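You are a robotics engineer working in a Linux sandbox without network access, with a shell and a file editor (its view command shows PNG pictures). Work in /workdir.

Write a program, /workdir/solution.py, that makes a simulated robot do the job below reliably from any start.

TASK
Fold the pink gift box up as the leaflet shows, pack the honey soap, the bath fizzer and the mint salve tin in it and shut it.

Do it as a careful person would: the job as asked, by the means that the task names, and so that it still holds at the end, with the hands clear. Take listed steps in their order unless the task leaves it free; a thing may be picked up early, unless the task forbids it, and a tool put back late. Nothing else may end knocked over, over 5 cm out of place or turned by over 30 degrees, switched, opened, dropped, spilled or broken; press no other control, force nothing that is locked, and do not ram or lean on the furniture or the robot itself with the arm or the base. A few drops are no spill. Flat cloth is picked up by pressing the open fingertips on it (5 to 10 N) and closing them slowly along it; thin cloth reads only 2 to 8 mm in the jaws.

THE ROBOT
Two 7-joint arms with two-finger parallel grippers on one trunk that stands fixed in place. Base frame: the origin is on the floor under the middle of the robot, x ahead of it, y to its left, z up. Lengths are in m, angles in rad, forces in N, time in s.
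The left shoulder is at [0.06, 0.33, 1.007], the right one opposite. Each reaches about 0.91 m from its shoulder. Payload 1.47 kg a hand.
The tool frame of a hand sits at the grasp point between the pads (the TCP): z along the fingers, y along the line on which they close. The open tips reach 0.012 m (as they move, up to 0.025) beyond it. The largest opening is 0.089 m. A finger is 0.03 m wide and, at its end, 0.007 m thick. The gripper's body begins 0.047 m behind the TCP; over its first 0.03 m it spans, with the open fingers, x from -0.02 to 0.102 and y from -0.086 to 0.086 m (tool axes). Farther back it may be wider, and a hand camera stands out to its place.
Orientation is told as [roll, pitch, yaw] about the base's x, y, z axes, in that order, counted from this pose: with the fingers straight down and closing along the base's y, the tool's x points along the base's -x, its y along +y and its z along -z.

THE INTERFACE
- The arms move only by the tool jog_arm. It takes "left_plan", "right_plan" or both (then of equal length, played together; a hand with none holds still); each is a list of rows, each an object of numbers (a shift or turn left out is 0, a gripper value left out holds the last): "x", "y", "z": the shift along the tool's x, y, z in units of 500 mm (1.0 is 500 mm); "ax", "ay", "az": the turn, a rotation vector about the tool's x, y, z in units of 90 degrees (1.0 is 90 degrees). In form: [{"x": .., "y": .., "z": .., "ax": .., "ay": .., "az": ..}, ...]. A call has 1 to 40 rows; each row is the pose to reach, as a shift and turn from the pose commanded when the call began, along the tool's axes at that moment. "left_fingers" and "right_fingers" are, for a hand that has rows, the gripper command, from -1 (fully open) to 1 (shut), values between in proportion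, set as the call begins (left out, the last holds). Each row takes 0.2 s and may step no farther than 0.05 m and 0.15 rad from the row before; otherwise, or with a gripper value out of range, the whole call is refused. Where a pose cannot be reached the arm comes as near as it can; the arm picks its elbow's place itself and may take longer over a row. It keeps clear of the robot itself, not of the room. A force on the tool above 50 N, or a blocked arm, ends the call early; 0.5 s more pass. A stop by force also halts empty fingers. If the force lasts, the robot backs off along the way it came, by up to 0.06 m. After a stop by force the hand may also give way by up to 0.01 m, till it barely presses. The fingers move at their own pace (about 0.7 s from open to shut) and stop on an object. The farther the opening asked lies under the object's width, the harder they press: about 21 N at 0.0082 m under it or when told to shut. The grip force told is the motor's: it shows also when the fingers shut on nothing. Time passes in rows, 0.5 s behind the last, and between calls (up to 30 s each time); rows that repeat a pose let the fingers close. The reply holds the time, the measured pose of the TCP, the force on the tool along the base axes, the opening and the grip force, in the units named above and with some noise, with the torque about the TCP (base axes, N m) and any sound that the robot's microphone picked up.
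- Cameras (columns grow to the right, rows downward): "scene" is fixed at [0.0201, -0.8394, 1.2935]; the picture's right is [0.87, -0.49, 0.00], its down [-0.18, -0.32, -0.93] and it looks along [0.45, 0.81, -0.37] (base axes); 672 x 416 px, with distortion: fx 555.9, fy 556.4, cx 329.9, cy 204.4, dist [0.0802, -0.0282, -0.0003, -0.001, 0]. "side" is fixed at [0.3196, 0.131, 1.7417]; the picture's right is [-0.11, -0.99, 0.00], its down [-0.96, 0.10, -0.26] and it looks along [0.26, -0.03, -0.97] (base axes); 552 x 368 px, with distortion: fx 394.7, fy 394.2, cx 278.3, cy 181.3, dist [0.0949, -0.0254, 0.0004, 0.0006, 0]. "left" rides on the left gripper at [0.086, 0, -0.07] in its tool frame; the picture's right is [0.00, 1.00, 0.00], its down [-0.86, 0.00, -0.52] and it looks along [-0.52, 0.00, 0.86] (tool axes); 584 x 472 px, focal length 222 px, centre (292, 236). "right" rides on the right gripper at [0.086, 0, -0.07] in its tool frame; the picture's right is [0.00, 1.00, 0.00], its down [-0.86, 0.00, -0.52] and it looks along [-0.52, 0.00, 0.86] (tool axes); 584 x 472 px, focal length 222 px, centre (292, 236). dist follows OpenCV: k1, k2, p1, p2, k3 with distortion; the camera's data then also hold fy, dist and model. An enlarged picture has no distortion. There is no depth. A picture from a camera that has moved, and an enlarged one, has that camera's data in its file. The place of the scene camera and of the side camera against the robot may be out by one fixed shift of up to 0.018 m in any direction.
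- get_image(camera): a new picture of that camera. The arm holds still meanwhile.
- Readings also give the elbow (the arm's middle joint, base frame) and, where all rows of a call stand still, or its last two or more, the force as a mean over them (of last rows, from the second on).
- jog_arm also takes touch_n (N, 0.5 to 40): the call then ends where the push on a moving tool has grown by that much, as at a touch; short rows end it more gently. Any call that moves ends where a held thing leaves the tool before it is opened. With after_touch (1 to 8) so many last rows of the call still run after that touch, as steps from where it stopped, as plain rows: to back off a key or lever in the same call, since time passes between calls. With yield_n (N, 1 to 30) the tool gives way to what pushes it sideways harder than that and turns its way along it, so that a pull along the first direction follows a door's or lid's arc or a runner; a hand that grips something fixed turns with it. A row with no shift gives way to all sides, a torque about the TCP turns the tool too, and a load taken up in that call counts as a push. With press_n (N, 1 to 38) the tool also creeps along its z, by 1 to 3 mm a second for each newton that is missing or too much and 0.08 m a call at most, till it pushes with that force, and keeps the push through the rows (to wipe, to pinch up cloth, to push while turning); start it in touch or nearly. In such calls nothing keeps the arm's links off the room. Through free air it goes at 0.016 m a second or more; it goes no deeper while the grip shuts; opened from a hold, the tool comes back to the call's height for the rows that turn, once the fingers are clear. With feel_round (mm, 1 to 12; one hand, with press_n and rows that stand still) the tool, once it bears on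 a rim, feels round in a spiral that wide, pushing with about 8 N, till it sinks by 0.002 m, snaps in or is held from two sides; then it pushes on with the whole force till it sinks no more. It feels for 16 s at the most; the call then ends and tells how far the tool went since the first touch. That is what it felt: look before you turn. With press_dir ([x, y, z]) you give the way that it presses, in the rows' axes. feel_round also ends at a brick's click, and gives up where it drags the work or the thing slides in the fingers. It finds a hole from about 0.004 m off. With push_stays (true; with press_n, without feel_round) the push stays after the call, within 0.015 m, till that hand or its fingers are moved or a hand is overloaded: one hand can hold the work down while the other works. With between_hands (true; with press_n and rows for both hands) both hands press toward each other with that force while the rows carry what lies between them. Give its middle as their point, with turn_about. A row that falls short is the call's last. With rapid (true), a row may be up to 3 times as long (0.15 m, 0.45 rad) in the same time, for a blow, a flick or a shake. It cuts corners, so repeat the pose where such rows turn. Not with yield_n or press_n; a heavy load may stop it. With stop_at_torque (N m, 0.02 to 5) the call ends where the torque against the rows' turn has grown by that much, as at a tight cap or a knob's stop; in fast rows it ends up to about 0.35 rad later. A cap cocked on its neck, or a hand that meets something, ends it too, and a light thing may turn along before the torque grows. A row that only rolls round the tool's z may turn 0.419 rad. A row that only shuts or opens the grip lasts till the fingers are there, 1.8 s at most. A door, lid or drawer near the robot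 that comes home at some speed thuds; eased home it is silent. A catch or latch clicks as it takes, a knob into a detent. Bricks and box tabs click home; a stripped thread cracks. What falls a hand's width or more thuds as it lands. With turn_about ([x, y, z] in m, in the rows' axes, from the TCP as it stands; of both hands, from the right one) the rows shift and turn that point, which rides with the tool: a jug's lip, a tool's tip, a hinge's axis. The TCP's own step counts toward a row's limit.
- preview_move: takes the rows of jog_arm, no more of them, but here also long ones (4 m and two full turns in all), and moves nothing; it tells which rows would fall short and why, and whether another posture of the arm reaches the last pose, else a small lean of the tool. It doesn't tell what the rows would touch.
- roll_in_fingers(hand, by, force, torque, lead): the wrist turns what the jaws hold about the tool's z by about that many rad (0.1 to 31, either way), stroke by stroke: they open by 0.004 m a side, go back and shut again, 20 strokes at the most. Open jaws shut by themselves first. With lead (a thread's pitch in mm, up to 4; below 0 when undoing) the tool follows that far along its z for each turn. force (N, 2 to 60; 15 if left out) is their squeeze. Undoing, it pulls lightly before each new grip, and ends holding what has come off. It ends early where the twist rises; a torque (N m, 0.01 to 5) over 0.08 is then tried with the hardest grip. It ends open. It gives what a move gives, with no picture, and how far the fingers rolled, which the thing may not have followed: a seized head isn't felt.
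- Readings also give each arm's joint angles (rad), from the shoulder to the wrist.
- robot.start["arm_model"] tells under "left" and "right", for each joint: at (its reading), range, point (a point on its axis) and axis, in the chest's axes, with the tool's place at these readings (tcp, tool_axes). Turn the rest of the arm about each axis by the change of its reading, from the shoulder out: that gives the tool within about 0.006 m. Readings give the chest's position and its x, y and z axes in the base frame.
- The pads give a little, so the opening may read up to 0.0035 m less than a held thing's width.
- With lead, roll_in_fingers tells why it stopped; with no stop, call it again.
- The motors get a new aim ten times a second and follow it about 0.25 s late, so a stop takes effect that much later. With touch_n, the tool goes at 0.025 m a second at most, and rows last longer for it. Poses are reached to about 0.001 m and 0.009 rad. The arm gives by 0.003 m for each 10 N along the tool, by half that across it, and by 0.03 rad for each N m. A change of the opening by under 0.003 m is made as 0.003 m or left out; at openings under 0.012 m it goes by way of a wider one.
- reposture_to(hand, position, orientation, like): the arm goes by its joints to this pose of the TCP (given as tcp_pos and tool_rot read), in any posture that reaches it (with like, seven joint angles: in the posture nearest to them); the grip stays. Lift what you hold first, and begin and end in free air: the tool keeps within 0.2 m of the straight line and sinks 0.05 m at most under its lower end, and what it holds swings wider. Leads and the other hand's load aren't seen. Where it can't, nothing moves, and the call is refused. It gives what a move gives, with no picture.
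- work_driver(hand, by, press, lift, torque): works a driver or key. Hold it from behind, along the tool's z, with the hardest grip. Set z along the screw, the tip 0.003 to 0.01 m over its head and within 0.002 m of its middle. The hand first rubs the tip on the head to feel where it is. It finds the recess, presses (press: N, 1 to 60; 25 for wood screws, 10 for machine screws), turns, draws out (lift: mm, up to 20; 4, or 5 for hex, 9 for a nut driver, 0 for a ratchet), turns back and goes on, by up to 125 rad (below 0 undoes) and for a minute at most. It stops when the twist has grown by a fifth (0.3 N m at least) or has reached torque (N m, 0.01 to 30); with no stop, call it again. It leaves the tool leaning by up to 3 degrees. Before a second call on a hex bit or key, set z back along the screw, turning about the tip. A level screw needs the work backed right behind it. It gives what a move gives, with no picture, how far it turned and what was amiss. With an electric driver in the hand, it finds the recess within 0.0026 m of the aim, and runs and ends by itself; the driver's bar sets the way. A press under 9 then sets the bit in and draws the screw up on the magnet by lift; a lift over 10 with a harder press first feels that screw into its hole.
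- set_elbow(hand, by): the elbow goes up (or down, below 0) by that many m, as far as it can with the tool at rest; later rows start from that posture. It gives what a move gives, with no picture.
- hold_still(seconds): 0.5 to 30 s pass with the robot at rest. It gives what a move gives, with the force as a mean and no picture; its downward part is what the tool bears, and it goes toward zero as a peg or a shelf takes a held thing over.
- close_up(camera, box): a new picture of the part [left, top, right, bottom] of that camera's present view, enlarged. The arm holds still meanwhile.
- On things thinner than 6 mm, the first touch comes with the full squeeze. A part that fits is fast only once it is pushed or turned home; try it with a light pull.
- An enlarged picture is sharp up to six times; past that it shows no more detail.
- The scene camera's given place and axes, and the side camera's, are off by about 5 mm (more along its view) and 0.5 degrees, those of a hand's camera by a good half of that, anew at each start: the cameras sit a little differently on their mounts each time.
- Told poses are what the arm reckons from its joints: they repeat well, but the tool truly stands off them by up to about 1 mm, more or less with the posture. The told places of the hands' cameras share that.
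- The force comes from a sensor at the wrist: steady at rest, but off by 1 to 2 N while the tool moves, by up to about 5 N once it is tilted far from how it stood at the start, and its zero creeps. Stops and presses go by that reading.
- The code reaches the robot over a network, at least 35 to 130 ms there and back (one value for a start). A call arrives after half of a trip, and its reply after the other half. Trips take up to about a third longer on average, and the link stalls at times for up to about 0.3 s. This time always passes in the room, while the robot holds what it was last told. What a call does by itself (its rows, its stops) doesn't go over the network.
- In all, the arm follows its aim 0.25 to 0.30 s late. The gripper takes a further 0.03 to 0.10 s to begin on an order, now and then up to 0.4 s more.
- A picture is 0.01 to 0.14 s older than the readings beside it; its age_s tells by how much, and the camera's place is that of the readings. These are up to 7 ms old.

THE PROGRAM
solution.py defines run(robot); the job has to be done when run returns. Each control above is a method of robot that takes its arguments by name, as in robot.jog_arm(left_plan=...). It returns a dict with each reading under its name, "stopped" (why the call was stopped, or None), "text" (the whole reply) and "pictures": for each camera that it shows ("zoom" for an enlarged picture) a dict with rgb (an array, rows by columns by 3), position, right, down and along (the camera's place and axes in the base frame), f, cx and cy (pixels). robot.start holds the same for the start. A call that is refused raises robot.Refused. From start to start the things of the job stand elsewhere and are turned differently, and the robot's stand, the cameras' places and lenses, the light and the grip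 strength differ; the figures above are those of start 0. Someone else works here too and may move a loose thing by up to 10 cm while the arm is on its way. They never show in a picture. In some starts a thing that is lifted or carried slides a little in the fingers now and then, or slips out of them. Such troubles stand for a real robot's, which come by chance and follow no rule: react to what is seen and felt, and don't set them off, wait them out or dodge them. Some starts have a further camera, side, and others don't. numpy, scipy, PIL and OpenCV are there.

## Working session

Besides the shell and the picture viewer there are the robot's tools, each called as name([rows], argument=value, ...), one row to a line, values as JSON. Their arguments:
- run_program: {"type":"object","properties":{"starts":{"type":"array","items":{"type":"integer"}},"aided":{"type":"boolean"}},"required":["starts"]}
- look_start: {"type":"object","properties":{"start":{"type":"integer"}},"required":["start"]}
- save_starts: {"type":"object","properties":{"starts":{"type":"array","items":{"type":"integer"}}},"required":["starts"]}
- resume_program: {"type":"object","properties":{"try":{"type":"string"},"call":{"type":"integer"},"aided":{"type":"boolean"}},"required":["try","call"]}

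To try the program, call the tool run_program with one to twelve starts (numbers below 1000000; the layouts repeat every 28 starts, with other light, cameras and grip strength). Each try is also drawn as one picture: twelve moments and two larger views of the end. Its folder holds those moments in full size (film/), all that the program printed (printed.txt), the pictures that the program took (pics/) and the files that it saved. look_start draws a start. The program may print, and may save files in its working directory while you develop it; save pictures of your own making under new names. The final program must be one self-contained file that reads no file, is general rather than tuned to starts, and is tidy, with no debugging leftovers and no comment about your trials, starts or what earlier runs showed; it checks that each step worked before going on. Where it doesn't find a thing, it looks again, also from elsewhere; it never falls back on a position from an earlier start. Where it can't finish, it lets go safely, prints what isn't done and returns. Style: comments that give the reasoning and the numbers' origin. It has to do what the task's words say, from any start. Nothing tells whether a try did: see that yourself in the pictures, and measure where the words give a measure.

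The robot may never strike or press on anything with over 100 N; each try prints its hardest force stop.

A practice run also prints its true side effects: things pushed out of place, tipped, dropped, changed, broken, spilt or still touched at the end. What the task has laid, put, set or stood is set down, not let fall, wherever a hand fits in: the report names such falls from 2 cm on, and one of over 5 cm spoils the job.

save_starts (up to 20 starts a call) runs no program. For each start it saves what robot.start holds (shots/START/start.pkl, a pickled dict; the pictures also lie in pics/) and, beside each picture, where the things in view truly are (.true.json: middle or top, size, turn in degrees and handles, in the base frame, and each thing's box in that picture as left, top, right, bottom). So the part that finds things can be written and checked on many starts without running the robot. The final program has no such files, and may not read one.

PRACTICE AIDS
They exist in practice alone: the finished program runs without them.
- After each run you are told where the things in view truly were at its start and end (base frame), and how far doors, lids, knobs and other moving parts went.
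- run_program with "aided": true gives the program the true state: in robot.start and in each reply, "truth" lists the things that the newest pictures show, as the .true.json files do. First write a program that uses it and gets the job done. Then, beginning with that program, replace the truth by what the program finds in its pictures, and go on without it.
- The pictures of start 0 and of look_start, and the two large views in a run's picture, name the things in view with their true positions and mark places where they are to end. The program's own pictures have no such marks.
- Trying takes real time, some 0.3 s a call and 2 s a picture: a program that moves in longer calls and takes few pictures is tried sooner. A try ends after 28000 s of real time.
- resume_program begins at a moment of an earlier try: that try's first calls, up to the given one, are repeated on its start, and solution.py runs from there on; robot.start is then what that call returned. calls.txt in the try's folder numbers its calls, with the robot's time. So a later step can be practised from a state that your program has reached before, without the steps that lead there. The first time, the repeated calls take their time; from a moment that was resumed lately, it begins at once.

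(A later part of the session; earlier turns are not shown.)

```bash
cd /workdir && cat dev/src/d_sight.py dev/src/e_room.py dev/src/dev_util.py; cat dev/e11.py dev/rs.py
```

```text
def sample(image, pixels, mode=cv2.INTER_LINEAR):
    pixels = np.clip(pixels, -99, 9999).astype(np.float32)
    return cv2.remap(image, pixels[..., 0], pixels[..., 1], mode, borderValue=0)


def fill_hull(image, pixels):
    if len(pixels) > 2:
        hull = cv2.convexHull(np.round(8 * np.clip(pixels, -3000, 3000)).astype(np.int32))
        cv2.fillConvexPoly(image, hull, 1, shift=3)


def grown(mask, by):
    disc = cv2.getStructuringElement(cv2.MORPH_ELLIPSE, (2 * by + 1,) * 2)
    return cv2.dilate(mask.astype(np.uint8), disc) > 0


class View:
    def __init__(self, hand, picture):
        self.hand = hand
        self.origin = 1000 * np.array(picture['position'])
        self.axes = np.column_stack([picture[k] for k in ('right', 'down', 'along')])
        self.focal, self.centre = picture['f'], vec(picture['cx'], picture['cy']) - 0.5
        red, green, blue = np.log(cv2.GaussianBlur(np.float32(picture['rgb']), (0, 0), 0.7) + 1).transpose(2, 0, 1)
        self.bright, self.red, self.blue = green, red - green, blue - green
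        self.clear = ~grown(self.robot_in_view() | (np.maximum(red, green) < np.log(50)), 2)
        if hand.cast is None:
            table = self.plain_patches(0.13, 0.18)[0]
            hand.cast = np.median(self.red[table]), np.median(self.blue[table])
        self.red -= hand.cast[0]
        self.blue -= hand.cast[1]
        self.pink = np.clip(self.red - np.maximum(abs(self.blue - 0.04) - 0.07, 0), 0, 0.3)

    def plain_patches(self, red, blue):
        """The even, light grey regions of the picture, the one that takes up most of the view first."""
        plain = np.hypot(*np.gradient(cv2.GaussianBlur(self.bright, (0, 0), 1.0))) < 0.013
        plain &= self.clear & (abs(self.red) < red) & (abs(self.blue) < blue)
        count, labels = cv2.connectedComponents(cv2.morphologyEx(np.uint8(plain), cv2.MORPH_OPEN, np.ones((3, 3))))
        rays = self.rays(np.indices(labels.shape)[::-1].reshape(2, -1).T)
        steep = np.bincount(labels.ravel(), (rays[:, 2] / np.linalg.norm(rays, axis=1)) ** 8)[1:]
        return [labels == 1 + i for i in np.argsort(-steep)[:6]]

    def seen(self, points, mount=None):
        mount = self.hand.mount if mount is None else mount
        return ((points - self.origin) @ self.axes - mount[:3]) @ cv2.Rodrigues(np.radians(mount[3:]))[0]

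    def project(self, points, mount=None):
        seen = self.seen(points, mount)
        return self.centre + self.focal * seen[..., :2] / np.maximum(seen[..., 2:], 1)

    def rays(self, pixels):
        rays = np.c_[(pixels - self.centre) / self.focal, np.ones(len(pixels))]
        return rays @ cv2.Rodrigues(np.radians(self.hand.mount[3:]))[0].T @ self.axes.T

    @property
    def eye(self):
        return self.origin + self.axes @ self.hand.mount[:3]

    def cast(self, rays, height):
        """Where rays from the camera meet a level plane."""
        return self.eye + rays * (height - self.eye[2]) / np.minimum(rays[:, 2:], -1e-3)

    def from_above(self, image, grid):
        return sample(np.float32(image), self.project(grid)) * (self.seen(grid)[..., 2] > 30)

    def robot_in_view(self):
        mask = np.zeros(self.bright.shape, np.uint8)
        for hand in self.hand.rig.hands:
            (p, rot), blocks = hand.pose, hand_blocks(hand.width)
            for block in blocks[2:] if hand is self.hand else blocks:
                points = block_points(block, 10) @ rot.T + p
                fill_hull(mask, self.project(points[self.seen(points)[:, 2] > 5]))
            joints = hand.chain.forward(hand.read('joint angles'))[2]
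            links = np.vstack([np.linspace(joints[a], joints[b], 12) for a, b in ((1, 3), (3, 5))])
            for (u, v), depth in zip(self.project(links), self.seen(links)[:, 2]):
                if depth > 60:
                    cv2.circle(mask, (int(u), int(v)), int(self.focal * 70 / depth), 1, -1)
        return mask > 0

    def cover(self, box, angles):
        mask = np.zeros(self.bright.shape, np.uint8)
        for slab in slabs(box, angles):
            fill_hull(mask, self.project(slab))
        return mask

    def outline(self, box, angles):
        """Edge samples of the model that stand against the background: indices, outward normals, pixels."""
        points, ways, faces = edges(box, angles)
        pixels = self.project(points)
        along = self.project(points + ways) - pixels
        normals = along[:, ::-1] * (1, -1) / np.maximum(np.linalg.norm(along, axis=1), 1e-6)[:, None]
        thick = abs(np.sum((self.project(points + MID * faces) - pixels) * normals, axis=1))
        index = np.tile(np.arange(len(points)), 2)
        normals = np.vstack([normals, -normals])
        pixels = pixels[index] + normals * thick[index, None]
        beyond = pixels[:, None] + normals[:, None] * vec(2, 3.5, 5)[:, None]
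        keep = ~sample(self.cover(box, angles), beyond, cv2.INTER_NEAREST).any(axis=1)
        across = pixels[:, None] + normals[:, None] * vec(-4, 0, 4)[:, None]
        keep &= sample(np.uint8(self.clear), across, cv2.INTER_NEAREST).all(axis=1)
        keep &= (self.seen(points)[:, 2] > 30)[index]
        return index[keep], normals[keep], pixels[keep]

    def steps(self, pixels, normals, reach):
        """How far along each normal the pink ends in the picture (nan where it doesn't within reach)."""
        offsets = np.arange(-reach - 4, reach + 4.1, 0.5)
        line = pixels[:, None] + normals[:, None] * offsets[:, None]
        windows = np.lib.stride_tricks.sliding_window_view(sample(self.pink, line), 17, axis=1)
        inside, outside = windows[..., :5].mean(-1), windows[..., 12:].mean(-1)
        sharp = windows[..., 4:8].mean(-1) - windows[..., 9:13].mean(-1)
        sharp = np.where((inside > 0.12) & (outside < 0.09), sharp - 0.03 * abs(offsets[8:-8]) / reach, 0)
        pick = np.arange(len(pixels)), sharp.argmax(axis=1)
        share = (windows[pick][:, 3:14].mean(-1) - outside[pick]) / np.maximum(inside[pick] - outside[pick], 0.01)
        return np.where(sharp[pick] > 0.04, offsets[8 + pick[1]] + 5.5 * (share - 0.5), np.nan)


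class Fit:
    def __init__(self, views, box, angles, loose=None, mounts=(), height=0.01, reaches=(16, 12, 8, 5, 3, 3)):
        loose = loose or {}
        start = np.r_[box.origin, box.yaw, [angles.get(n, 0) for n in loose], *[h.mount for h in mounts]]
        doubt = np.r_[15, 15, height, 5, list(loose.values()), MOUNT_DOUBT * len(mounts)]
        first_mount = 4 + len(loose)

        def model(state):
            return Frame(state[:3], state[3]), {**angles, **dict(zip(loose, state[4:]))}

        def mount(state, hand):
            return state[first_mount + 6 * mounts.index(hand):][:6] if hand in mounts else hand.mount

        state = start.copy()
        for reach in reaches:
            nudged = [state + 0.1 * e for e in np.eye(len(state))]
            points = [edges(*model(s))[0] for s in [state] + nudged]
            rows, misses = [np.zeros((0, len(state)))], [np.zeros(0)]
            for view in views:
                index, normals, pixels = view.outline(*model(state))
                if len(index):
                    moved = np.array([view.project(p[index], mount(s, view.hand))
                                      for p, s in zip(points, [state] + nudged)])
                    rows.append(np.sum((moved[1:] - moved[0]) * normals, axis=2).T / 0.1)
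                    misses.append(view.steps(pixels, normals, reach))
            rows, misses = np.vstack(rows), np.concatenate(misses)
            found = np.isfinite(misses)
            rows, misses, step = rows[found], misses[found], np.zeros(len(state))
            for _ in range(4):
                weights = 0.04 / (1 + ((misses - rows @ step) / (0.3 * reach)) ** 2) ** 2
                information = rows.T @ (rows * weights[:, None]) + np.diag(doubt ** -2)
                step = np.linalg.solve(information, rows.T @ (weights * misses) + (start - state) / doubt ** 2)
            state += step
            for hand in mounts:
                hand.mount = mount(state, hand).copy()
        self.box, self.angles = model(state)
        self.matched = int(np.sum(abs(misses - rows @ step) < 1.2))
        self.share = self.matched / max(len(found), 1)
        self.good = self.matched >= 25 and self.share > 0.55
        self.spread = np.sqrt(np.diag(np.linalg.inv(information)))  # DEV


MOUNT_DOUBT = [3, 3, 7, 0.3, 0.3, 0.3]


def match(views, masks, solids, near, yaws, radius, cell, size):
    """The frame within radius of near at which the solids' outlines best cover the masks, and that share."""
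    half, span, height = int(size / cell), int(radius / cell), near.origin[2]
    x, y = np.meshgrid(*[cell * np.arange(-half - span, half + span + 1)] * 2)
    grid = near.origin + np.dstack([x, y, 0 * x])
    evidence = [v.from_above(v.clear * np.where(m, 1, -1), grid) for v, m in zip(views, masks)]
    best = -np.inf, near
    for yaw in yaws:
        score, area = 0, 1
        for view, seen in zip(views, evidence):
            shadow = np.zeros((2 * half + 1,) * 2, np.uint8)
            for solid in solids(Frame(near.origin, yaw)):
                fill_hull(shadow, (view.cast(solid - view.eye, height) - near.origin)[:, :2] / cell + half)
            score += cv2.matchTemplate(seen, np.float32(shadow + 0.5 * (shadow - 1.0 * grown(shadow, 7))), cv2.TM_CCORR)
            area += shadow.sum()
        if score.max() > best[0]:
            row, column = np.unravel_index(score.argmax(), score.shape)
            best = score.max(), Frame(grid[row + half, column + half], yaw), score.max() / area
    return best[1:]


def search_box(views, angles, near, yaws, radius):
    return match(views, [v.pink > 0.11 for v in views], lambda f: slabs(f, angles), near, yaws, radius, 4.0, 400)[0]


class Good:
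    """One of the things to pack: its size, colour, place in the box and where it was last seen."""

    def __init__(self, name, size, hue, berth):
        self.name, self.size, self.hue, self.berth = name, vec(*size), hue, berth
        self.round, self.frame, self.hold = size[0] == size[1], None, None
        self.radius = size[0] / 2 if self.round else np.hypot(*size[:2]) / 2

    def solid(self, frame):
        angles = np.arange(0, 360, 15)
        ring = np.c_[cosd(angles), sind(angles)] if self.round else vec((1, 1), (1, -1), (-1, -1), (-1, 1))
        return [frame.point([(*corner, z) for corner in ring * self.size[:2] / 2 for z in (0, self.size[2])])]

    def mask(self, view, strength):
        along = view.red * cosd(self.hue) + view.blue * sind(self.hue)
        across = view.blue * cosd(self.hue) - view.red * sind(self.hue)
        mask = np.uint8(view.clear & (along > strength) & (abs(across) < 0.025 + 0.2 * along))
        mask = cv2.morphologyEx(mask, cv2.MORPH_CLOSE, np.ones((3, 3)))
        blobs = cv2.findContours(mask, cv2.RETR_EXTERNAL, cv2.CHAIN_APPROX_SIMPLE)[0]
        return cv2.drawContours(mask, blobs, -1, 1, -1), blobs

    def find(self, views, height):
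        best = 0.45, None
        for view in views:
            for blob in self.mask(view, 0.13)[1]:
                rim = view.cast(view.rays(cv2.convexHull(blob)[:, 0]), height + self.size[2] / 2)
                middle = vec(*(rim.min(0) + rim.max(0))[:2] / 2, height)
                if 900 < cv2.contourArea(np.float32(rim[:, :2])) < 7000 and np.linalg.norm(middle - view.origin) < 650:
                    frame, share = match([view], [self.mask(view, 0.055)[0]], self.solid, Frame(middle, 0),
                                         [0] if self.round else range(0, 180, 2), 20, 1.0, 75)
                    share -= np.linalg.norm(middle - view.origin) / 4000
                    best = max(best, (share, frame), key=lambda b: b[0])
        self.share = best[0]  # DEV
        return best[1]


def goods():
    return [Good('honey soap', (75, 46, 20), -76, (-36, 0)), Good('mint salve tin', (47, 47, 19), -127, (35, 31)),
            Good('bath fizzer', (50, 50, 20), 57, (35, -26))]


def between(start, goal):
    count = 2 + int(max(abs(goal.yaw - start.yaw) / 4, np.linalg.norm(goal.origin - start.origin) / 15))
    return [Frame(start.origin + t * (goal.origin - start.origin), start.yaw + t * (goal.yaw - start.yaw))
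            for t in np.linspace(0, 1, count)]


class Table:
    """A map of the table's top: its front edge, and how far each place is from anything but table."""
    CORNER, CELL, SHAPE = vec(150, -600), 4.0, (360, 215)

    def __init__(self, views, box, goods):
        x, y = np.meshgrid(*[self.CELL * np.arange(n) for n in self.SHAPE[::-1]])
        self.grid = np.dstack([x, y, 0 * x]) + np.r_[self.CORNER, box.origin[2]]
        loose = grown(self.painted([*slabs(box, {}), *[g.solid(g.frame)[0] for g in goods]]), 6)
        bare = np.zeros(self.SHAPE, bool)
        for view in views:
            for patch in view.plain_patches(0.03, 0.04):
                patch = view.from_above(patch, self.grid) > 0.5
                if np.sum(patch & loose) > 100:
                    bare |= patch
        begins = np.sum(bare[:, 1:] & ~bare[:, :-1] & ~loose[:, 1:], axis=0)
        self.edge = self.grid[0, 1 + np.convolve(begins, (1, 1, 1), 'same').argmax(), 0] - 8
        foreign = cv2.morphologyEx(np.uint8(~bare & ~loose), cv2.MORPH_OPEN, np.ones((6, 6))) > 0
        behind_edge = self.grid[..., 0] > self.edge + 16
        self.to_obstacle = self.distances(foreign & behind_edge | (self.grid[..., 0] < 185))
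        self.to_rim = self.distances(foreign | ~behind_edge)

    def painted(self, shapes):
        mask = np.zeros(self.SHAPE, np.uint8)
        for shape in shapes:
            fill_hull(mask, (shape[:, :2] - self.CORNER) / self.CELL)
        return mask > 0

    def distances(self, mask):
        return self.CELL * cv2.distanceTransform(np.uint8(~mask), cv2.DIST_L2, 5)

    def read(self, layer, points):
        points = np.asarray(points)[..., :2].reshape(-1, 1, 2)
        return np.concatenate([sample(layer, (part - self.CORNER) / self.CELL)[:, 0]
                               for part in np.array_split(points, len(points) // 30000 + 1)])
import pickle, os, sys, traceback
np.set_printoptions(precision=1, suppress=True, linewidth=200)
SHORT={'right side':'RS','left side':'LS','right front ear':'RFE','left front ear':'LFE','right back ear':'RBE','left back ear':'LBE','front wall':'FW','wall top':'WT','inner wall':'IW','back wall':'BW','lid':'LID','lid flap':'FL','right lid wing':'RW','left lid wing':'LW'}
MINE={('side',1):'RS',('side',-1):'LS',('front ear',1):'RFE',('front ear',-1):'LFE',('back ear',1):'RBE',('back ear',-1):'LBE','front':'FW','rim':'WT','inner':'IW','back':'BW','lid':'LID','flap':'FL',('wing',1):'RW',('wing',-1):'LW'}
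LOG=[]
_print=print
def print(*a):
    LOG.append(' '.join(str(x) for x in a))
def truth(rig):
    return {t['name'].replace('pink gift box ',''):t for t in rig.state.get('truth',[])}
def true_frame(rig):
    T=truth(rig); t=T['pink gift box']; c=1000*np.array(t['centre']); c[2]=740
    yaw=t['yaw']
    if 'left side' in T and 'right side' in T and 'back wall' in T and 'front wall' in T:
        a=np.array(T['right side']['pivot'])-T['left side']['pivot']; b=np.array(T['back wall']['pivot'])-T['front wall']['pivot']
        yaw=np.degrees(np.arctan2(a[1]-b[0],a[0]+b[1]))
    return Frame(c,yaw)
SEEN={}
def angs(rig):
    T=truth(rig); ch=[n for n in SHORT if n in T and abs(T[n]['now']-SEEN.get(n,0))>0.9]
    for n in ch: SEEN[n]=T[n]['now']
    s=' '.join(f"{SHORT[n]}={T[n]['now']:.0f}" for n in ch)
    if 'pink gift box' in T:
        t=T['pink gift box']; b=f" box={','.join(str(int(round(1000*x))) for x in t['centre'])},{t['yaw']:.0f},{t['tilt']}"
        if b!=SEEN.get('box'): s+=b; SEEN['box']=b
    return s
def ints(v,d=0): return ','.join(f'{x:.{d}f}' for x in v)
def rep(J,h,tag='',pt=(0,0,0)):
    F=J.box; st=h.rig.state
    print(f'{h.rig.ncall}',tag,h.name[0],ints(F.local(h.where(pt))),'F'+ints(F.rot.T@h.force),f'w{h.width:.1f}',angs(h.rig),(st['stopped'] or '')[:30])
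def seen(J,h,fit):
    T=truth(J.rig); s=''
    if 'pink gift box' in T:
        t=true_frame(J.rig); s='err '+ints(np.r_[fit.box.origin-t.origin,(fit.box.yaw-t.yaw+180)%360-180][[0,1,3]],1)
        tr={SHORT[n]:T[n]['now'] for n in SHORT if n in T}
        s+=' '+' '.join(f"{MINE[n]}~{a:.0f}({tr[MINE[n]]:.0f})" for n,a in fit.angles.items() if MINE[n] in tr and abs(a-tr[MINE[n]])>2.5)
    else: s=ints(np.r_[fit.box.origin[:2],fit.box.yaw],1)+' '+' '.join(f'{MINE[n]}~{a:.0f}' for n,a in fit.angles.items() if n not in J.locked)
    print(f'{J.rig.ncall} see{J.rig.nshot}',h.name[0],fit.matched,f'{fit.share:.2f}',s)
    pickle.dump((fit.box.origin,fit.box.yaw,fit.angles,h.mount,h.cast,J.box.origin,J.box.yaw,J.angles,J.locked),open(f'f{J.rig.nshot:03d}.pkl','wb'))
def goodseen(J,g,heading,lean):
    T=truth(J.rig); s=''
    if g.name in T: t=T[g.name]; s='err '+ints(np.r_[g.frame.origin[:2]-1000*np.array(t['centre'][:2]),0 if g.round else (g.frame.yaw-t['yaw']+90)%180-90])
    print(f'{J.rig.ncall} see{J.rig.nshot}',g.name[:5],ints(g.frame.origin[:2]),f'h{heading:.0f} l{lean} {g.share:.2f}',s)
def keep(rig,hand,view):
    st={k:v for k,v in rig.state.items() if k not in ('pictures',)}
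    st.setdefault('arm_model',START0['arm_model'])
    rig.nshot=getattr(rig,'nshot',0)+1
    pickle.dump(('',hand.name,dict(rig.state['pictures'][hand.name]),st),open(f'v{rig.nshot:03d}.pkl','wb'))
def zoom(rig,P,cam='scene',size=150):
    if not hasattr(rig,'cams'): rig.cams={}
    c=rig.cams.get(cam)
    if c is None: c=rig.cams[cam]=rig.call('get_image',camera=cam)['pictures'][cam]
    d=np.array(P)-1000*np.array(c['position']); z=d@c['along']; u=c['cx']+c['f']*(d@c['right'])/z; v=c['cy']+c['f']*(d@c['down'])/z; r=c['f']*size/z
    H,W=c['rgb'].shape[:2]
    return rig.call('close_up',camera=cam,box=[int(max(0,u-r)),int(max(0,v-r*.75)),int(min(W,u+r)),int(min(H,v+r*.75))])
def handgap(rig,a=None,wa=None):
    return round(float(gap_to_hand(hand_points(rig.left.pose,rig.left.width),rig.right.pose,rig.right.width)))
def save_job(J,name):
    d={k:v for k,v in J.__dict__.items() if k not in ('rig','left','right')}
    def flat(o):
        if isinstance(o,(Frame,Good,Table)): return ('OBJ',type(o).__name__,flat(o.__dict__))
        if isinstance(o,dict): return {k:flat(v) for k,v in o.items()}
        if isinstance(o,list): return [flat(v) for v in o]
        return o
    pickle.dump((flat(d),[(h.mount,h.cast,h.aim,h.loaded) for h in J.rig.hands],getattr(J.rig,'ncall',0)),open(f'job_{name}.pkl','wb'))
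def load_job(J,blob):
    d,hs,n=pickle.loads(blob)
    def un(o):
        if isinstance(o,tuple) and len(o)==3 and isinstance(o[0],str) and o[0]=='OBJ':
            c=globals()[o[1]]; x=c.__new__(c); x.__dict__.update(un(o[2])); return x
        if isinstance(o,dict): return {k:un(v) for k,v in o.items()}
        if isinstance(o,list): return [un(v) for v in o]
        return o
    J.__dict__.update(un(d)); J.rig.ncall=n
    for h,(m,c,a,l) in zip(J.rig.hands,hs): h.mount,h.cast,h.aim,h.loaded=m,c,a,l
def dump_log(tail=3):
    open('log.txt','w').write('\n'.join(LOG)+'\n')
    for l in [l for l in LOG if l.startswith(('TROUBLE','Traceback','NOT','DONE'))][-tail:]: _print(l[:200])
FIRST,LAST,BLOB=None,None,None
#RESUME
def run(robot):
    J=Job(robot); names=[s.__name__ for s in J.steps()]
    if BLOB:
        import base64,zlib; load_job(J,zlib.decompress(base64.b64decode(BLOB)))
    try:
        for step in J.steps()[names.index(FIRST) if FIRST else 0:names.index(LAST)+1 if LAST else None]:
            print('==',step.__name__,getattr(J.rig,'ncall',0),J.rig.state['time']); save_job(J,step.__name__)
            step()
        print('DONE',angs(J.rig))
    except Trouble as e: print('TROUBLE',step.__name__,e)
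    except Exception: print('Traceback',traceback.format_exc()[-900:])
    try: zoom(J.rig,J.box.point((0,30,50)),size=200)
    except Exception: pass
    dump_log()
# usage: rs.py exp.py [run step [last]]  -> builds solution.py (resuming at that step's saved state) and prints the call number
import sys,glob,base64,zlib,pickle
src=''.join(open(f).read() for f in sorted(glob.glob('/workdir/dev/src/[a-z]_*.py'))+sorted(glob.glob('/workdir/dev/src/dev_*.py')))
e=open(sys.argv[1]).read(); a=sys.argv[2:]
if a and a[0]!='-':
    d=sorted(glob.glob(f'/workdir/runs/{a[0]}*'))[-1]; b=open(f'{d}/job_{a[1]}.pkl','rb').read()
    e=e.replace('#RESUME',f"FIRST,LAST,BLOB={a[1]!r},{(a[2] if len(a)>2 else None)!r},{base64.b64encode(zlib.compress(b))!r}"); print(d.split('/')[-1],'call',pickle.loads(b)[2])
elif a: e=e.replace('#RESUME',f"LAST={a[1]!r}")
open('/workdir/solution.py','w').write(src+e); compile(src+e,'s','exec')
```

```bash
cd /workdir && sed -n 1,330p dev/src/f_job.py
```

```text
OPEN = 89
SIDE, FRONT_EAR, BACK_EAR, WING = ({s: (name, s) for s in (-1, 1)} for name in ('side', 'front ear', 'back ear', 'wing'))


def finger(rot, toward, width):
    return vec(0, np.sign(rot[:, 1] @ toward) * width / 2, tip_reach(width))


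def at_rest(angle):
    return 0.68 * (angle - 17)


class Job:
    def __init__(self, robot):
        self.rig = Rig(robot)
        self.left, self.right = self.rig.hands
        self.goods = goods()
        self.box, self.angles, self.locked = Frame((600, 150, 740), 0), {}, set()

    # ---- looking

    @property
    def level(self):
        return self.box.origin[2]

    @property
    def station(self):
        return Frame((515, 100, self.level), 0)

    @property
    def last_place(self):
        return Frame((max(515, self.table.edge + 90), 100, self.level), 0)

    @property
    def twist_place(self):
        return Frame((515, 150, self.level), 0)

    def withdraw(self, hand):
        hand.travel((vec(430, 40 + 390 * hand.side, self.level + 260), upright(0)), height=self.level + 200)

    def fit(self, views, box, doubt=4):
        return Fit(views, box, self.angles, {name: doubt for name in self.angles if name not in self.locked})

    def adopt(self, fit):
        self.box, self.angles = Frame(fit.box.origin, (fit.box.yaw + 100) % 360 - 100), fit.angles

    def locate(self, hand):
        fit = self.fit([hand.look()], self.box)
        seen(self, hand, fit)  # DEV
        if not fit.good or np.linalg.norm(fit.box.origin - self.box.origin) > 20:
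            raise Trouble('the box is not where it was')
        self.adopt(fit)

    def survey(self):
        views = []
        for heading in (85, -90):
            for hand in self.rig.hands:
                hand.travel((vec(520, 65 + 235 * hand.side, 1100), upright(hand.side * heading)))
            views += [hand.look() for hand in self.rig.hands]
        fit = Fit(views, search_box(views, {}, self.box, range(0, 360, 5), 400), {}, height=30)
        seen(self, self.left, fit)  # DEV
        if fit.matched < 100:
            raise Trouble('the flat box is not to be seen')
        self.adopt(fit)
        for good in self.goods:
            good.frame = good.find(views, self.level) or self.hunt(good)
        self.table = Table(views, self.box, self.goods)

    def hunt(self, good):
        for x, y, heading in ((520, -150, 0), (520, 60, 0), (620, -250, 90), (620, -100, -85), (480, -350, 180)):
            self.right.travel((vec(x, y, self.level + 300), upright(heading)), height=self.level + 250)
            frame = good.find([self.right.look()], self.level)
            if frame:
                return frame
        raise Trouble(f'the {good.name} is not to be seen')

    def over_box(self, hand, heading=0, height=180):
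        pose = self.box.origin + height * Z, upright(heading)
        while not hand.in_reach(pose) or pose[0][0] > self.station.origin[0] + 60:
            pose = pose[0] + 10 * unit((hand.chain.points[0] - pose[0]) * (1, 1, 0)), pose[1]
        hand.travel(pose, height=self.level + 180)

    def find_box(self, hand):
        for heading in (0, -85, 85):
            self.over_box(hand, heading, 260)
            views = [hand.look()]
            fit = self.fit(views, self.box)
            if not fit.good:
                fit = self.fit(views, search_box(views, self.angles, self.box, self.box.yaw + np.arange(-45, 46, 5), 160))
            seen(self, hand, fit)  # DEV
            if fit.good:
                return self.adopt(fit)
        raise Trouble('the box is not to be seen')

    def calibrate(self, hand):
        views = []
        for heading in (-85, 0, 85):
            self.over_box(hand, heading * hand.side)
            views.append(hand.look())
        before = hand.mount
        fit = Fit(views, self.box, {}, mounts=[hand])
        seen(self, hand, fit)  # DEV
        print('mount', hand.mount)  # DEV
        if not fit.good:
            hand.mount = before
            raise Trouble('the box is not where it was')
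        self.adopt(fit)
        self.withdraw(hand)

    # ---- making room

    def on_base(self):
        return placed(self.box.point((0, 0, 2 * MID)), upright(0), (0, 0, tip_reach(OPEN)))

    def feel_table(self):
        hand = self.left
        self.withdraw(self.right)
        self.find_box(hand)
        hand.follow(raised(self.on_base(), 120), raised(self.on_base(), 25), opening=OPEN)
        if not hand.touch(-50 * Z):
            raise Trouble('the table is not to be felt')
        hand.press(4, rows=4)
        level = hand.where((0, 0, tip_reach(hand.width)))[2] - 2 * MID
        print('level', level, 'edge', self.table.edge)  # DEV
        for frame in (self.box, *[good.frame for good in self.goods]):
            frame.origin[2] = level
        hand.let_up(120)

    def first_lift(self):
        """Where to raise the first side, with which hand, and toward which end of the box that hand's camera points."""
        table, yaw, goal = self.table, self.box.yaw, self.twist_place
        places = self.station.origin + 10 * np.array([(x, y - 8, 0) for x, y in np.ndindex(16, 28)])
        corners = np.vstack([slab[::2] for slab in slabs(Frame((0, 0, 0), 0), {})])
        cost = np.linalg.norm(places - self.station.origin, axis=1)
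        for t in np.linspace(0, 1, 30):
            for middle, turned in ((self.box.origin + t * (places - self.box.origin), yaw),
                                   (places + t * (goal.origin - places), (1 - t) * yaw)):
                room = table.read(table.to_obstacle, middle[:, None] + corners @ turn(Z, turned).T)
                cost += np.maximum(20 - room.reshape(len(places), -1).min(axis=1), 0)
        for place in [Frame(origin, yaw) for origin in places[cost.argsort()]]:
            for lifter, holder in (self.rig.hands, self.rig.hands[::-1]):
                end = lifter.side * (1 if cosd(yaw) > 0 else -1)
                if (place.point((-146, 20 * end, 0))[0] > table.edge + 16
                        and holder.can_take(raised(self.holding(-end, 40, place), 40))
                        and all(lifter.can_take(self.side_grip(-1, end, a, place)) for a in (75, 90))):
                    return place, lifter, holder, end
        raise Trouble('there is no room to fold the box')

    def make_room(self):
        table = self.table
        front = self.station.point([(x, y, 0) for x in (-45, 45) for y in (-225, 0)])
        place = self.first_lift()[0]
        frames = between(self.box, place) + between(place, self.twist_place) + between(self.station, self.last_place)
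        self.to_work = table.distances(table.painted([front, *[s for f in frames for s in slabs(f, {})]]))
        for good in self.goods:
            if table.read(self.to_work, good.solid(good.frame)[0]).min() < 20:
                self.withdraw(self.left)
                self.pick(good)
                self.put_aside(good)
        self.withdraw(self.right)

    def put_aside(self, good):
        table = self.table
        room = np.minimum(self.to_work, table.to_rim - 10)
        for other in self.goods:
            if other is not good:
                room = np.minimum(room, table.distances(table.painted(other.solid(other.frame))) - 15)
        reach = np.linalg.norm(table.grid[..., :2] - self.right.chain.points[0][:2], axis=2)
        cost = (np.linalg.norm(table.grid - good.frame.origin, axis=2) + 30 * np.maximum(good.radius + 30 - room, 0)
                + 30 * np.maximum(abs(reach - 540) - 130, 0))
        spot = table.grid[np.unravel_index(cost.argmin(), cost.shape)]
        self.set_down(good, Frame((*spot[:2], self.level), 45))

    def drag(self):
        hand = self.left
        for attempt in range(5):
            self.find_box(hand)
            way = self.first_lift()[0].origin - self.box.origin
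            if np.linalg.norm(way) < 8:
                return
            hand.follow(raised(self.on_base(), 120), raised(self.on_base(), 15), raised(self.on_base(), 2), opening=OPEN)
            hand.press(8)
            hand.shift(1.1 * way, step=8, press_n=8)
            hand.let_up(20)
            self.box = Frame(self.box.origin + way, self.box.yaw)
        raise Trouble('the flat box does not slide')

    # ---- the goods

    def grasp(self, good, heading, lean, frame=None):
        return placed((frame or good.frame).origin + 7 * Z, upright(heading) @ turn(Y, lean),
                      (-min(lean / 3, 10), 0, tip_reach(good.size[1])))

    def choose_grasp(self, good):
        others = [np.vstack([np.linspace(a, b, 8) for a, b in zip(s, np.roll(s, 2, axis=0))])
                  for s in [g.solid(g.frame)[0] for g in self.goods if g is not good]]
        near = np.vstack([edges(self.box, self.angles)[0], *others])
        near = near[near[:, 2] > self.level + 8]
        options = []
        for heading in range(0, 360, 15) if good.round else good.frame.yaw + vec(0, 180):
            for lean in (0, 15, 30, 45):
                pose = self.grasp(good, heading, lean)
                if self.right.in_reach(pose) and self.right.in_reach(backed(pose, 100)):
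                    room = min(gap_to_hand(near, pose, OPEN),
                               self.table.read(self.table.to_obstacle, hand_points(pose, OPEN, 30)).min() + 15)
                    cost = lean + 5 * max(15 - room, 0) + abs(self.right.attitude(pose[1])[3] - 30) / 30
                    options.append((cost, heading, lean))
        for _, heading, lean in sorted(options):
            if self.right.can_take(self.grasp(good, heading, lean)):
                return heading, lean
        raise Trouble(f'the {good.name} is out of reach')

    def pick(self, good):
        hand = self.right
        for attempt in range(8):
            heading, lean = self.choose_grasp(good)
            hover = backed(self.grasp(good, heading, lean), 100)
            hand.travel(hover, height=self.level + 130)
            hand.grip(OPEN)
            expected, good.frame = good.frame, good.find([hand.look()], self.level) or self.hunt(good)
            goodseen(self, good, heading, lean)  # DEV
            turned = (good.frame.yaw - expected.yaw + 90) % 180 - 90
            if np.linalg.norm(good.frame.origin - expected.origin) > 15 or abs(turned) > 15 or hand.aim[0][2] > hover[0][2] + 5:
                continue
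            good.hold = heading + turned, lean
            pose = self.grasp(good, *good.hold)
            hand.follow(backed(pose, 40))
            if hand.follow(pose, step=5, touch_n=8, may_stop=True):
                hand.grip(0)
                rep(self, hand, 'grasp')  # DEV
                if abs(hand.width - good.size[1]) < 6:
                    hand.loaded = True
                    return
                hand.grip(OPEN)
            hand.follow(backed(hand.aim, 100))
        raise Trouble(f'the {good.name} cannot be picked up')

    def set_down(self, good, frame, clearance=28, via=()):
        hand, lean = self.right, good.hold[1]
        pose = self.grasp(good, frame.yaw, lean, frame)
        hand.shift(28 * Z, step=12)
        for point in via:
            hand.sweep(self.grasp(good, frame.yaw, lean, Frame(point, 0)), step=25)
        hand.sweep(raised(pose, self.level + clearance - frame.origin[2]), step=25)
        hand.follow(raised(pose, 8), step=10)
        hand.touch(-14 * Z, 2.5)
        rep(self, hand, 'down')  # DEV
        hand.loaded = False
        hand.grip(good.size[1] + 10)
        good.frame = frame
        hand.follow(backed(hand.aim, 30), backed(hand.aim, 100), step=15)

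    def pack(self):
        self.withdraw(self.left)
        for good in self.goods:
            self.pick(good)
            if good.hold[1] > 15:
                self.put_aside(good)
                self.pick(good)
            gate = self.box.point([(good.berth[0], -135, z) for z in (28, 59)])
            self.set_down(good, Frame(self.box.point((*good.berth, 2 * MID)), self.box.yaw + 90), 59, gate)

    # ---- holding the box

    def holding(self, end, offset, box=None):
        box = box or self.box
        askew = (box.yaw + 90) % 180 - 90
        rot = turn(Z, np.clip(np.clip(askew, -15, 25) - askew, -25, 25)) @ tool(vec(0, -end * sind(33), -cosd(33)), end * Y)
        return box.pose((0, end * offset, 13), rot, (0, 0, tip_reach(OPEN)))

    def hold_base(self, hand, end, newtons, offset=40, brace=(0, 0, 0)):
        spot = self.holding(end, offset)
        hand.travel(raised(spot, 130), height=self.level + 150)
        hand.follow(raised(spot, 80), spot, opening=OPEN)
        hand.press(newtons)
        for _ in range(4):
            sideways = hand.force * vec(1, 1, 0) + self.box.rot @ brace
            if np.linalg.norm(sideways) < 2.5:
                break
            hand.press(newtons, rows=3, shift=sideways / 1.8)
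        rep(self, hand, 'hold')  # DEV

    def leave_base(self, hand, end):
        hand.let_up(15)
        hand.follow(*[(hand.aim[0] + self.box.rot @ vec(0, end * y, z), hand.aim[1]) for y, z in ((60, 90), (140, 140))])

    def hold_rim(self, hand, x, newtons):
        hand.follow(self.astride((-78, 100), 40, 0, x), self.astride((-78, 60), 40, 0, x), opening=0)
        hand.press(newtons)
        rep(self, hand, 'rim', (0, 0, tip_reach(0)))  # DEV

    # ---- raising flat panels

    def edge_lift(self, hand, hinge, out, length, rise, camera):
        """Raise a flat flap by the friction of one fingertip on its cut edge; ends holding it up."""
        newtons, rot = 13, tool(-out * sind(5) - Z * cosd(5), camera)
        tip = finger(rot, out, 40)

        def at(reach, height):
            return self.box.pose(hinge + reach * out + height * Z, rot, tip)

        def push():
            return (hand.force - zero) @ self.box.rot @ out

        def height():
            return self.box.local(hand.where(tip))[2]

        for attempt in range(4):
            hand.follow(at(length + 6, 90), opening=40, rest=1)
            self.locate(hand)
            hand.follow(at(length + 6, 7), rest=3)
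            zero = hand.force
            hand.touch(-11 * Z)
            reach, level = length - newtons / 2, height() - 0.5
            for _ in range(4):
                hand.follow(at(reach, level), step=3, rest=2)
                if push() > newtons - 1:
                    break
                reach -= (newtons - push()) / 1.8
            rep(self, hand, 'in', tip)  # DEV
            while push() > 0.3 * newtons and height() < rise:
                level += 3.3
                reach -= 3.3 * np.tan(np.arcsin((height() + MID) / length)) + np.clip((newtons - push()) / 2.5, -1.5, 1.5)
                hand.follow(at(reach, level), step=1.2, rest=1)
            if push() > 0.3 * newtons:
                rep(self, hand, 'lifted', tip)  # DEV
                self.rig.wait(3)
                return at
```

```bash
cd /workdir && sed -n 331,617p dev/src/f_job.py
```

```text
            rep(self, hand, 'SLIPPED', tip)  # DEV
            hand.follow(at(length + 6, height() + 3), step=4)
        raise Trouble('a panel does not lift off the table')

    def side_grip(self, side, end, angle, box=None):
        return pinch(box or self.box, {SIDE[side]: angle}, SIDE[side], (side * (HALF_X + 32), end * 20), -side * X, end * Y)

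    def raise_side(self, lifter, holder, side, end):
        lifter.travel(self.box.pose((side * 120, end * 120, 160), tool(-Z, end * Y)), height=self.level + 160)
        self.locate(lifter)
        self.hold_base(holder, -end, 34, brace=4 * side * X)
        at = self.edge_lift(lifter, vec(side * HALF_X, end * 20, 0), side * X, 49.2, 33, end * Y)
        lifter.follow(at(36, 33.5), at(55, 20), at(55, 2), step=4)
        rep(self, lifter, 'set')  # DEV
        lifter.follow(*[at(46 * cosd(a) + MID * sind(a), 49.2 * sind(a) - 8.5 - a / 7) for a in range(15, 91, 3)], step=4)
        lifter.follow(self.side_grip(side, end, 90), step=5, opening=14)
        self.clamp(lifter, 'side')
        self.leave_base(holder, -end)

    def clamp(self, hand, what):
        hand.grip(0)
        rep(self, hand, 'pinch')  # DEV
        if hand.width < 1.5:
            raise Trouble(f'the fingers missed the {what}')

    def crease(self, hand, grip, start, angle, seconds):
        hand.follow(*[grip(a) for a in np.linspace(start, angle, 24)[1:]])
        self.rig.wait(seconds)
        rep(self, hand, 'twisted')  # DEV
        hand.follow(*[grip(a) for a in np.linspace(angle, at_rest(angle), 10)[1:]])

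    def let_go(self, hand, away=75):
        hand.grip(24)
        hand.follow(backed(hand.aim, away))
        rep(self, hand, 'free')  # DEV

    def carry(self, hand, grip, goal):
        hand.follow(*[grip(frame) for frame in between(self.box, goal)[1:]], step=15)
        self.box = goal
        rep(self, hand, 'carried')  # DEV

    def crease_side(self, hand, side, end, angle=149):
        self.crease(hand, lambda a: self.side_grip(side, end, a), 90, angle, 12)
        self.angles.update({SIDE[side]: at_rest(angle) - 2, FRONT_EAR[side]: -10 * (angle > 140), BACK_EAR[side]: -10 * (angle > 140)})

    def first_side(self):
        _, hand, holder, end = self.first_lift()
        self.raise_side(hand, holder, -1, end)
        self.withdraw(holder)
        self.carry(hand, lambda f: self.side_grip(-1, end, 90, f), self.twist_place)
        if hand is self.right:
            self.crease_side(hand, -1, end, 122)
            self.let_go(hand)
            self.withdraw(hand)
            hand, end = self.left, 1
            self.take(hand, lambda: self.side_grip(-1, end, 82), 50, 'side')
            self.carry(hand, lambda f: self.side_grip(-1, end, 90, f), self.twist_place)
        self.crease_side(hand, -1, end)
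        self.carry(hand, lambda f: self.side_grip(-1, end, 88, f), self.station)
        self.let_go(hand, 90)

    def second_side(self):
        self.raise_side(self.left, self.right, 1, 1)
        self.crease_side(self.left, 1, 1)
        self.let_go(self.left, 90)
        self.locate(self.left)

    def take(self, hand, grip, opening, what, then=(), before=None):
        before = before or (lambda: backed(grip(), 70))
        hand.travel(before(), [grip(), *then], height=self.level + 100)
        hand.grip(opening)
        self.locate(hand)
        hand.follow(before(), grip(), step=15)
        self.clamp(hand, what)

    def fold_ear(self, hand, side, end):
        ear = (BACK_EAR if end > 0 else FRONT_EAR)[side]

        def grip(angle=None):
            angles = {SIDE[side]: 88.5, ear: self.angles[ear] if angle is None else angle}
            return pinch(self.box, angles, ear, (side * (HALF_X + 21), end * (EAR_Y + 36)), -side * X, -side * end * Y)

        self.take(hand, grip, 36, 'ear', [grip(70)])
        self.crease(hand, grip, self.angles[ear], 146, 10)
        self.let_go(hand)
        self.angles[ear] = 87

    def front_ears(self):
        self.hold_base(self.left, 1, 20, offset=100)
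        for side in (1, -1):
            self.fold_ear(self.right, side, -1)

    def astride(self, inner, lean, width, x=0):
        rot = tool(Y * sind(lean) - Z * cosd(lean), X)
        return self.box.pose((x, *inner), rot, finger(rot, Y, width))

    def front_wall(self):
        hand = self.right
        hand.travel(self.box.pose((0, -160, 140), tool(-Z, X)))
        self.left.let_up(15)
        self.hold_base(self.left, 1, 34)
        at = self.edge_lift(hand, vec(0, -130.6, 0), -Y, 53.6, 38, X)
        hand.follow(at(46, 38), at(60, 22), at(60, 2), step=4)
        rep(self, hand, 'set')  # DEV
        hand.follow(*[at(np.interp(a, (8, 30), (98, 95)) * cosd(a) - WALL, 98 * sind(a) - 11 - a / 7)
                      for a in range(8, 93, 4)], step=4)
        rep(self, hand, 'arc')  # DEV
        self.rig.wait(5)
        hand.follow(at(-10, 74), at(36, 62), at(60, 62), at(60, 110), step=12)
        rep(self, hand, 'free')  # DEV
        self.angles.update({'front': 26, 'rim': 27, 'inner': 9})

    def roll_front(self):
        hand = self.right
        self.locate(hand)
        self.rig.clicks = 0
        hand.follow(self.astride((-175, 110), 45, 50), opening=50)
        hand.follow(*[self.astride(p, 45, 50) for p in ((-175, 60), (-146, 62), (-114, 80), (-82, 85), (-62, 82))], step=8)
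        for inner, z in (((-48, 75), 40), ((-38, 63), 37), ((-35, 48), 34), ((-38, 32), 28),
                         ((-46, 20), 20), ((-52, 15), 15), ((-58, 11), 11)):
            span = vec(*inner) - (-83, z)
            width, lean = np.linalg.norm(span), np.degrees(np.arctan2(span[1], span[0]))
            hand.follow(self.astride(inner, lean, width), step=3, swing=4, opening=width)
        rep(self, hand, 'rolled', finger(hand.aim[1], Y, hand.width))  # DEV
        for y, width in ((-63, 20), (-68, 15), (-73, 0), (-77, 0), (-81, 0), (-85, 0)):
            hand.follow(self.astride((y, 10), 0, max(width, 10)), step=3, opening=width, rest=3)
            if hand.width < 10.5:
                break
        rep(self, hand, 'squeezed', finger(hand.aim[1], Y, hand.width))  # DEV
        hand.follow(self.astride((-63, 14), 0, 30), opening=30, rest=2)
        hand.shift(60 * Z)
        hand.follow(self.astride((-78, 75), 0, 0), opening=0, rest=3)
        hand.follow(self.astride((-78, 57), 0, 0))
        hand.press(18)
        rep(self, hand, f'clicks {self.rig.clicks}', (0, 0, tip_reach(0)))  # DEV
        hand.let_up(50)
        if self.rig.clicks < 2:
            raise Trouble('the tabs of the front wall did not click home')
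        self.angles.update({name: 90 for name in ('front', 'rim', 'inner', *SIDE.values(), *FRONT_EAR.values())})
        self.locked |= {'front', 'rim', 'inner', *SIDE.values(), *FRONT_EAR.values()}
        self.leave_base(self.left, 1)

    def back_ears(self):
        self.locate(self.right)
        self.hold_rim(self.right, 30, 12)
        for side in (1, -1):
            self.fold_ear(self.left, side, 1)
        self.right.let_up(40)

    def front_grip(self, box):
        return box.pose((0, -78.2, 20), tool(-Z, X), (0, 0, tip_reach(10)))

    def flap_grip(self, back, lid=0, angle=0, box=None):
        return pinch(box or self.box, {'back': back, 'lid': lid, 'flap': angle}, 'flap', (0, 300), -Y, X)

    def hold_front(self):
        hand = self.right
        hand.follow(raised(self.front_grip(self.box), 80), opening=30, rest=2)
        self.locate(hand)
        hand.follow(raised(self.front_grip(self.box), 45), self.front_grip(self.box), step=15)
        self.clamp(hand, 'front wall')
        self.carry(hand, lambda f: raised(self.front_grip(f), 0.5), self.station)

    def back_wall(self):
        left, right = self.left, self.right
        self.withdraw(left)
        self.hold_front()
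        flat = self.box

        def tipped(angle):
            return flat.tipped(vec(0, -83, 0), angle)

        right.follow(*[self.front_grip(tipped(a)) for a in (5, 10, 15)], swing=3)
        rep(self, right, 'tipped')  # DEV
        grip = self.flap_grip(-2, -1, 0, tipped(15))
        left.travel(backed(grip, 60), [grip], height=self.level + 130)
        left.grip(50)
        left.look()  # DEV
        left.follow(grip, step=15)
        self.clamp(left, 'flap')
        left.follow(*[backed(self.flap_grip(b, box=tipped(15)), 2) for b in range(5, 91, 5)], step=12)
        self.rig.wait(10)
        rep(self, left, 'raised')  # DEV
        left.follow(*[self.flap_grip(b, box=tipped(15)) for b in range(85, 45, -5)], step=15)
        self.let_go(left)
        right.follow(*[self.front_grip(tipped(a)) for a in (10, 5, 0)], swing=3)
        rep(self, right, 'level')  # DEV
        self.angles.update({'back': 37, 'lid': 0})

    def fold_wing(self, side):
        hand, wing = self.left, WING[side]

        def grip(angle=0, slant=18, sunk=0):
            angles = {'back': self.angles['back'] - sunk, 'lid': self.angles['lid'], wing: angle}
            return pinch(self.box, angles, wing, (side * 114.5, 240), -Y * cosd(slant) - side * X * sind(slant), -side * X)

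        self.take(hand, grip, 80, 'wing', [grip(60)], lambda: backed(grip(0, 8), 60))
        self.crease(hand, grip, 0, 120, 6)
        hand.grip(24)
        hand.follow(*[grip(69, slant) for slant in (18, 35, 52, 68)])
        self.clamp(hand, 'wing')
        hand.follow(grip(69, 68, 6), grip(69, 68, 12), step=15)
        self.crease(hand, lambda a: grip(a, 68, 12), 69, 150, 10)
        hand.follow(grip(90, 68, 6), grip(90, 68), step=15)
        self.let_go(hand)
        self.angles[wing] = 88

    def fold_flap(self):
        hand = self.left

        def grip(angle=0, sunk=0):
            return self.flap_grip(self.angles['back'] - sunk, self.angles['lid'], angle)

        self.take(hand, grip, 80, 'flap')
        hand.follow(*[grip(0, sunk) for sunk in (6, 12, 18)], step=15)
        self.crease(hand, lambda a: grip(a, 18), 0, 122, 6)
        hand.follow(*[grip(70, sunk) for sunk in (12, 6, 2)], step=15)
        self.let_go(hand)
        self.angles['flap'] = 70

    def lid_parts(self):
        for side in (-1, 1):
            self.fold_wing(side)
        self.fold_flap()
        self.carry(self.right, lambda f: raised(self.front_grip(f), 0.5), self.last_place)
        self.right.grip(30)
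        self.right.shift(100 * Z)
        self.locate(self.right)

    def lid_hand(self, spot, lean):
        rot = tool(-Y * sind(lean) - Z * cosd(lean), X)
        return self.box.pose((0, *spot), rot, finger(rot, -Y, OPEN))

    def on_lid(self, ajar, gap=0):
        lean = min(40, ajar + 7)
        reach = (OPEN * cosd(lean) - MID - gap) / cosd(ajar) if ajar <= 33 else np.interp(ajar, (33, 80), (73, 95))
        clear = MID + 6.3 * max(0, sind(ajar - lean))
        return self.lid_hand((HALF_Y - reach * cosd(ajar) + clear * sind(ajar),
                              MID + WALL + reach * sind(ajar) + clear * cosd(ajar)), lean)

    def tucker(self, y, z):
        rot = tool(Y * sind(55) - Z * cosd(55), X)
        return self.box.pose((0, y, z), rot, (0, 6.3 * np.sign(rot[2, 1]), tip_reach(0)))

    def shut_lid(self):
        left, right = self.left, self.right
        right.travel(self.box.pose((0, -90, 150), tool(-Z, X)))
        self.locate(right)
        right.sweep(self.tucker(-130, 110), opening=0)
        right.follow(self.tucker(-100, 45), self.tucker(-84, 40), step=12)
        left.travel(self.lid_hand((310, 170), 40), height=self.level + 280)
        left.grip(OPEN)
        left.look()  # DEV
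        left.follow(self.lid_hand((300, 90), 40))
        left.follow(*[self.lid_hand((HALF_Y + 5 + r * cosd(a), MID + r * sind(a)), 40)
                      for a in range(24, 89, 4) for r in [np.interp(a, (65, 88), (178, 145))]], step=12)
        rep(self, left, 'upright')  # DEV
        left.follow(*[self.on_lid(a, 5) for a in (80, 75, 70, 60, 55, 50, 45, 40, 35, 32, 27, 22)], step=6)
        rep(self, left, 'ajar')  # DEV
        right.follow(self.tucker(-105, 45), self.tucker(-108, 88), self.tucker(-88, 89), step=10)
        self.box = Frame(self.box.point((0, 5, 0)), self.box.yaw)
        right.follow(self.tucker(-80, 86), self.tucker(-72, 83), self.tucker(-63, 80), step=3)
        rep(self, right, 'pushed')  # DEV
        for ajar, y, z in ((19, -63, 72), (16, -64, 66), (13, -67, 65), (10, -70, 65)):
            left.follow(self.on_lid(ajar), step=3)
            right.follow(self.tucker(y, z), step=3)
            rep(self, right, f'down {ajar} L{left.force}')  # DEV
        right.follow(self.tucker(-100, 70), self.tucker(-140, 110), step=10)
        for ajar in (6, 2, 0):
            left.follow(self.on_lid(ajar, 1), step=2)
            rep(self, left, f'home {ajar}')  # DEV
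        self.rig.wait(5)
        left.let_up(10)
        left.shift(120 * Z)
        rep(self, left, 'up')  # DEV
        self.angles.update({'back': 90, 'lid': 90, 'flap': 90})
        for hand in self.rig.hands:
            self.withdraw(hand)

    def calibrate_both(self):
        for hand in self.rig.hands:
            self.calibrate(hand)

    def steps(self):
        return [self.survey, self.feel_table, self.make_room, self.drag, self.calibrate_both, self.first_side,
                self.second_side, self.front_ears, self.front_wall, self.roll_front, self.back_ears, self.back_wall,
                self.lid_parts, self.pack, self.shut_lid]
```

```bash
cd /workdir && python3 dev/rs.py dev/e11.py
```

```text
(no output)
```

run_program(starts=[8], aided=true)

```text
start 8: the program ran to its end; ended at 491 s after 245 calls; force stops 0; side effects: gift box is still touched; picture: runs/043_start8/film.png
truly, at the start (base frame, m): pink gift box middle [0.537, 0.123, 0.741], turned 12.0 degrees; honey soap middle [0.546, -0.166, 0.75], turned -160.0 degrees; pink gift box inside top [0.537, 0.124, 0.743], turned 12.0 degrees; bath fizzer middle [0.775, -0.144, 0.75], turned -23.0 degrees; mint salve tin middle [0.762, -0.037, 0.749], turned -95.0 degrees; pink gift box left side middle [0.428, 0.1, 0.741], turned to 0.0 degrees (shut 90.0, open 0.0); pink gift box left back ear middle [0.407, 0.203, 0.741], turned to 0.0 degrees (shut 90.0, open 0.0); pink gift box left front ear middle [0.45, -0.005, 0.741], turned to -0.0 degrees (shut 90.0, open 0.0); pink gift box back wall middle [0.515, 0.227, 0.741], turned to -0.0 degrees (shut 90.0, open 0.0); pink gift box left lid wing middle [0.395, 0.308, 0.741], turned to 0.0 degrees (shut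 90.0, open 0.0); pink gift box inner wall middle [0.57, -0.036, 0.741], turned to 0.0 degrees (shut 90.0, open 0.0); pink gift box wall top middle [0.564, -0.009, 0.741], turned to -0.0 degrees (shut 90.0, open 0.0); pink gift box front wall middle [0.559, 0.019, 0.741], turned to -0.0 degrees (shut 90.0, open 0.0); pink gift box lid middle [0.495, 0.325, 0.741], turned to 0.0 degrees (shut 90.0, open 0.0); pink gift box right side middle [0.646, 0.145, 0.741], turned to 0.0 degrees (shut 90.0, open 0.0); pink gift box right back ear middle [0.624, 0.249, 0.741], turned to 0.0 degrees (shut 90.0, open 0.0)
truly, at the end (base frame, m): pink gift box middle [0.519, 0.107, 0.741], turned 0.0 degrees; honey soap middle [0.544, -0.201, 0.75], turned -135.0 degrees; pink gift box inside top [0.519, 0.108, 0.743], turned 0.0 degrees; bath fizzer middle [0.775, -0.144, 0.75], turned -23.0 degrees; mint salve tin middle [0.762, -0.037, 0.749], turned -95.0 degrees; pink gift box inner wall middle [0.519, 0.015, 0.799], turned to 60.3 degrees (shut 90.0, open 0.0); pink gift box back wall middle [0.52, 0.213, 0.742], turned to 0.0 degrees (shut 90.0, open 0.0); pink gift box wall top middle [0.519, -0.006, 0.783], turned to 38.5 degrees (shut 90.0, open 0.0); pink gift box front wall middle [0.519, 0.009, 0.761], turned to 50.8 degrees (shut 90.0, open 0.0); pink gift box left side middle [0.432, 0.107, 0.766], turned to 87.6 degrees (shut 90.0, open 0.0); pink gift box right side middle [0.607, 0.106, 0.766], turned to 87.9 degrees (shut 90.0, open 0.0); pink gift box right front ear middle [0.577, 0.027, 0.767], turned to 87.0 degrees (shut 90.0, open 0.0); pink gift box left front ear middle [0.461, 0.027, 0.767], turned to 87.1 degrees (shut 90.0, open 0.0); pink gift box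 left back ear middle [0.427, 0.212, 0.766], turned to -10.9 degrees (shut 90.0, open 0.0); pink gift box right back ear middle [0.613, 0.211, 0.766], turned to -12.2 degrees (shut 90.0, open 0.0); pink gift box lid middle [0.52, 0.314, 0.742], turned to -0.0 degrees (shut 90.0, open 0.0)
truly, parts that move: pink gift box left side turns from 90 (shut) to 0 (open) degrees: 0 at the start, 0 to 146.5 on the way, 87.6 at the end; pink gift box left back ear turns from 90 (shut) to 0 (open) degrees: 0 at the start, -24.6 to 0 on the way, -10.9 at the end; pink gift box left front ear turns from 90 (shut) to 0 (open) degrees: -0 at the start, -24.2 to 146.4 on the way, 87.1 at the end; pink gift box back wall turns from 90 (shut) to 0 (open) degrees: -0 at the start, -0.1 to 0.2 on the way, 0 at the end; pink gift box left lid wing turns from 90 (shut) to 0 (open) degrees: 0 at the start, 0 to 0 on the way, 0 at the end; pink gift box inner wall turns from 90 (shut) to 0 (open) degrees: 0 at the start, 0 to 112.8 on the way, 60.3 at the end; pink gift box wall top turns from 90 (shut) to 0 (open) degrees: -0 at the start, -0 to 71.8 on the way, 38.5 at the end; pink gift box front wall turns from 90 (shut) to 0 (open) degrees: -0 at the start, -0 to 90.5 on the way, 50.8 at the end
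TROUBLE roll_front the tabs of the front wall did not click home
```

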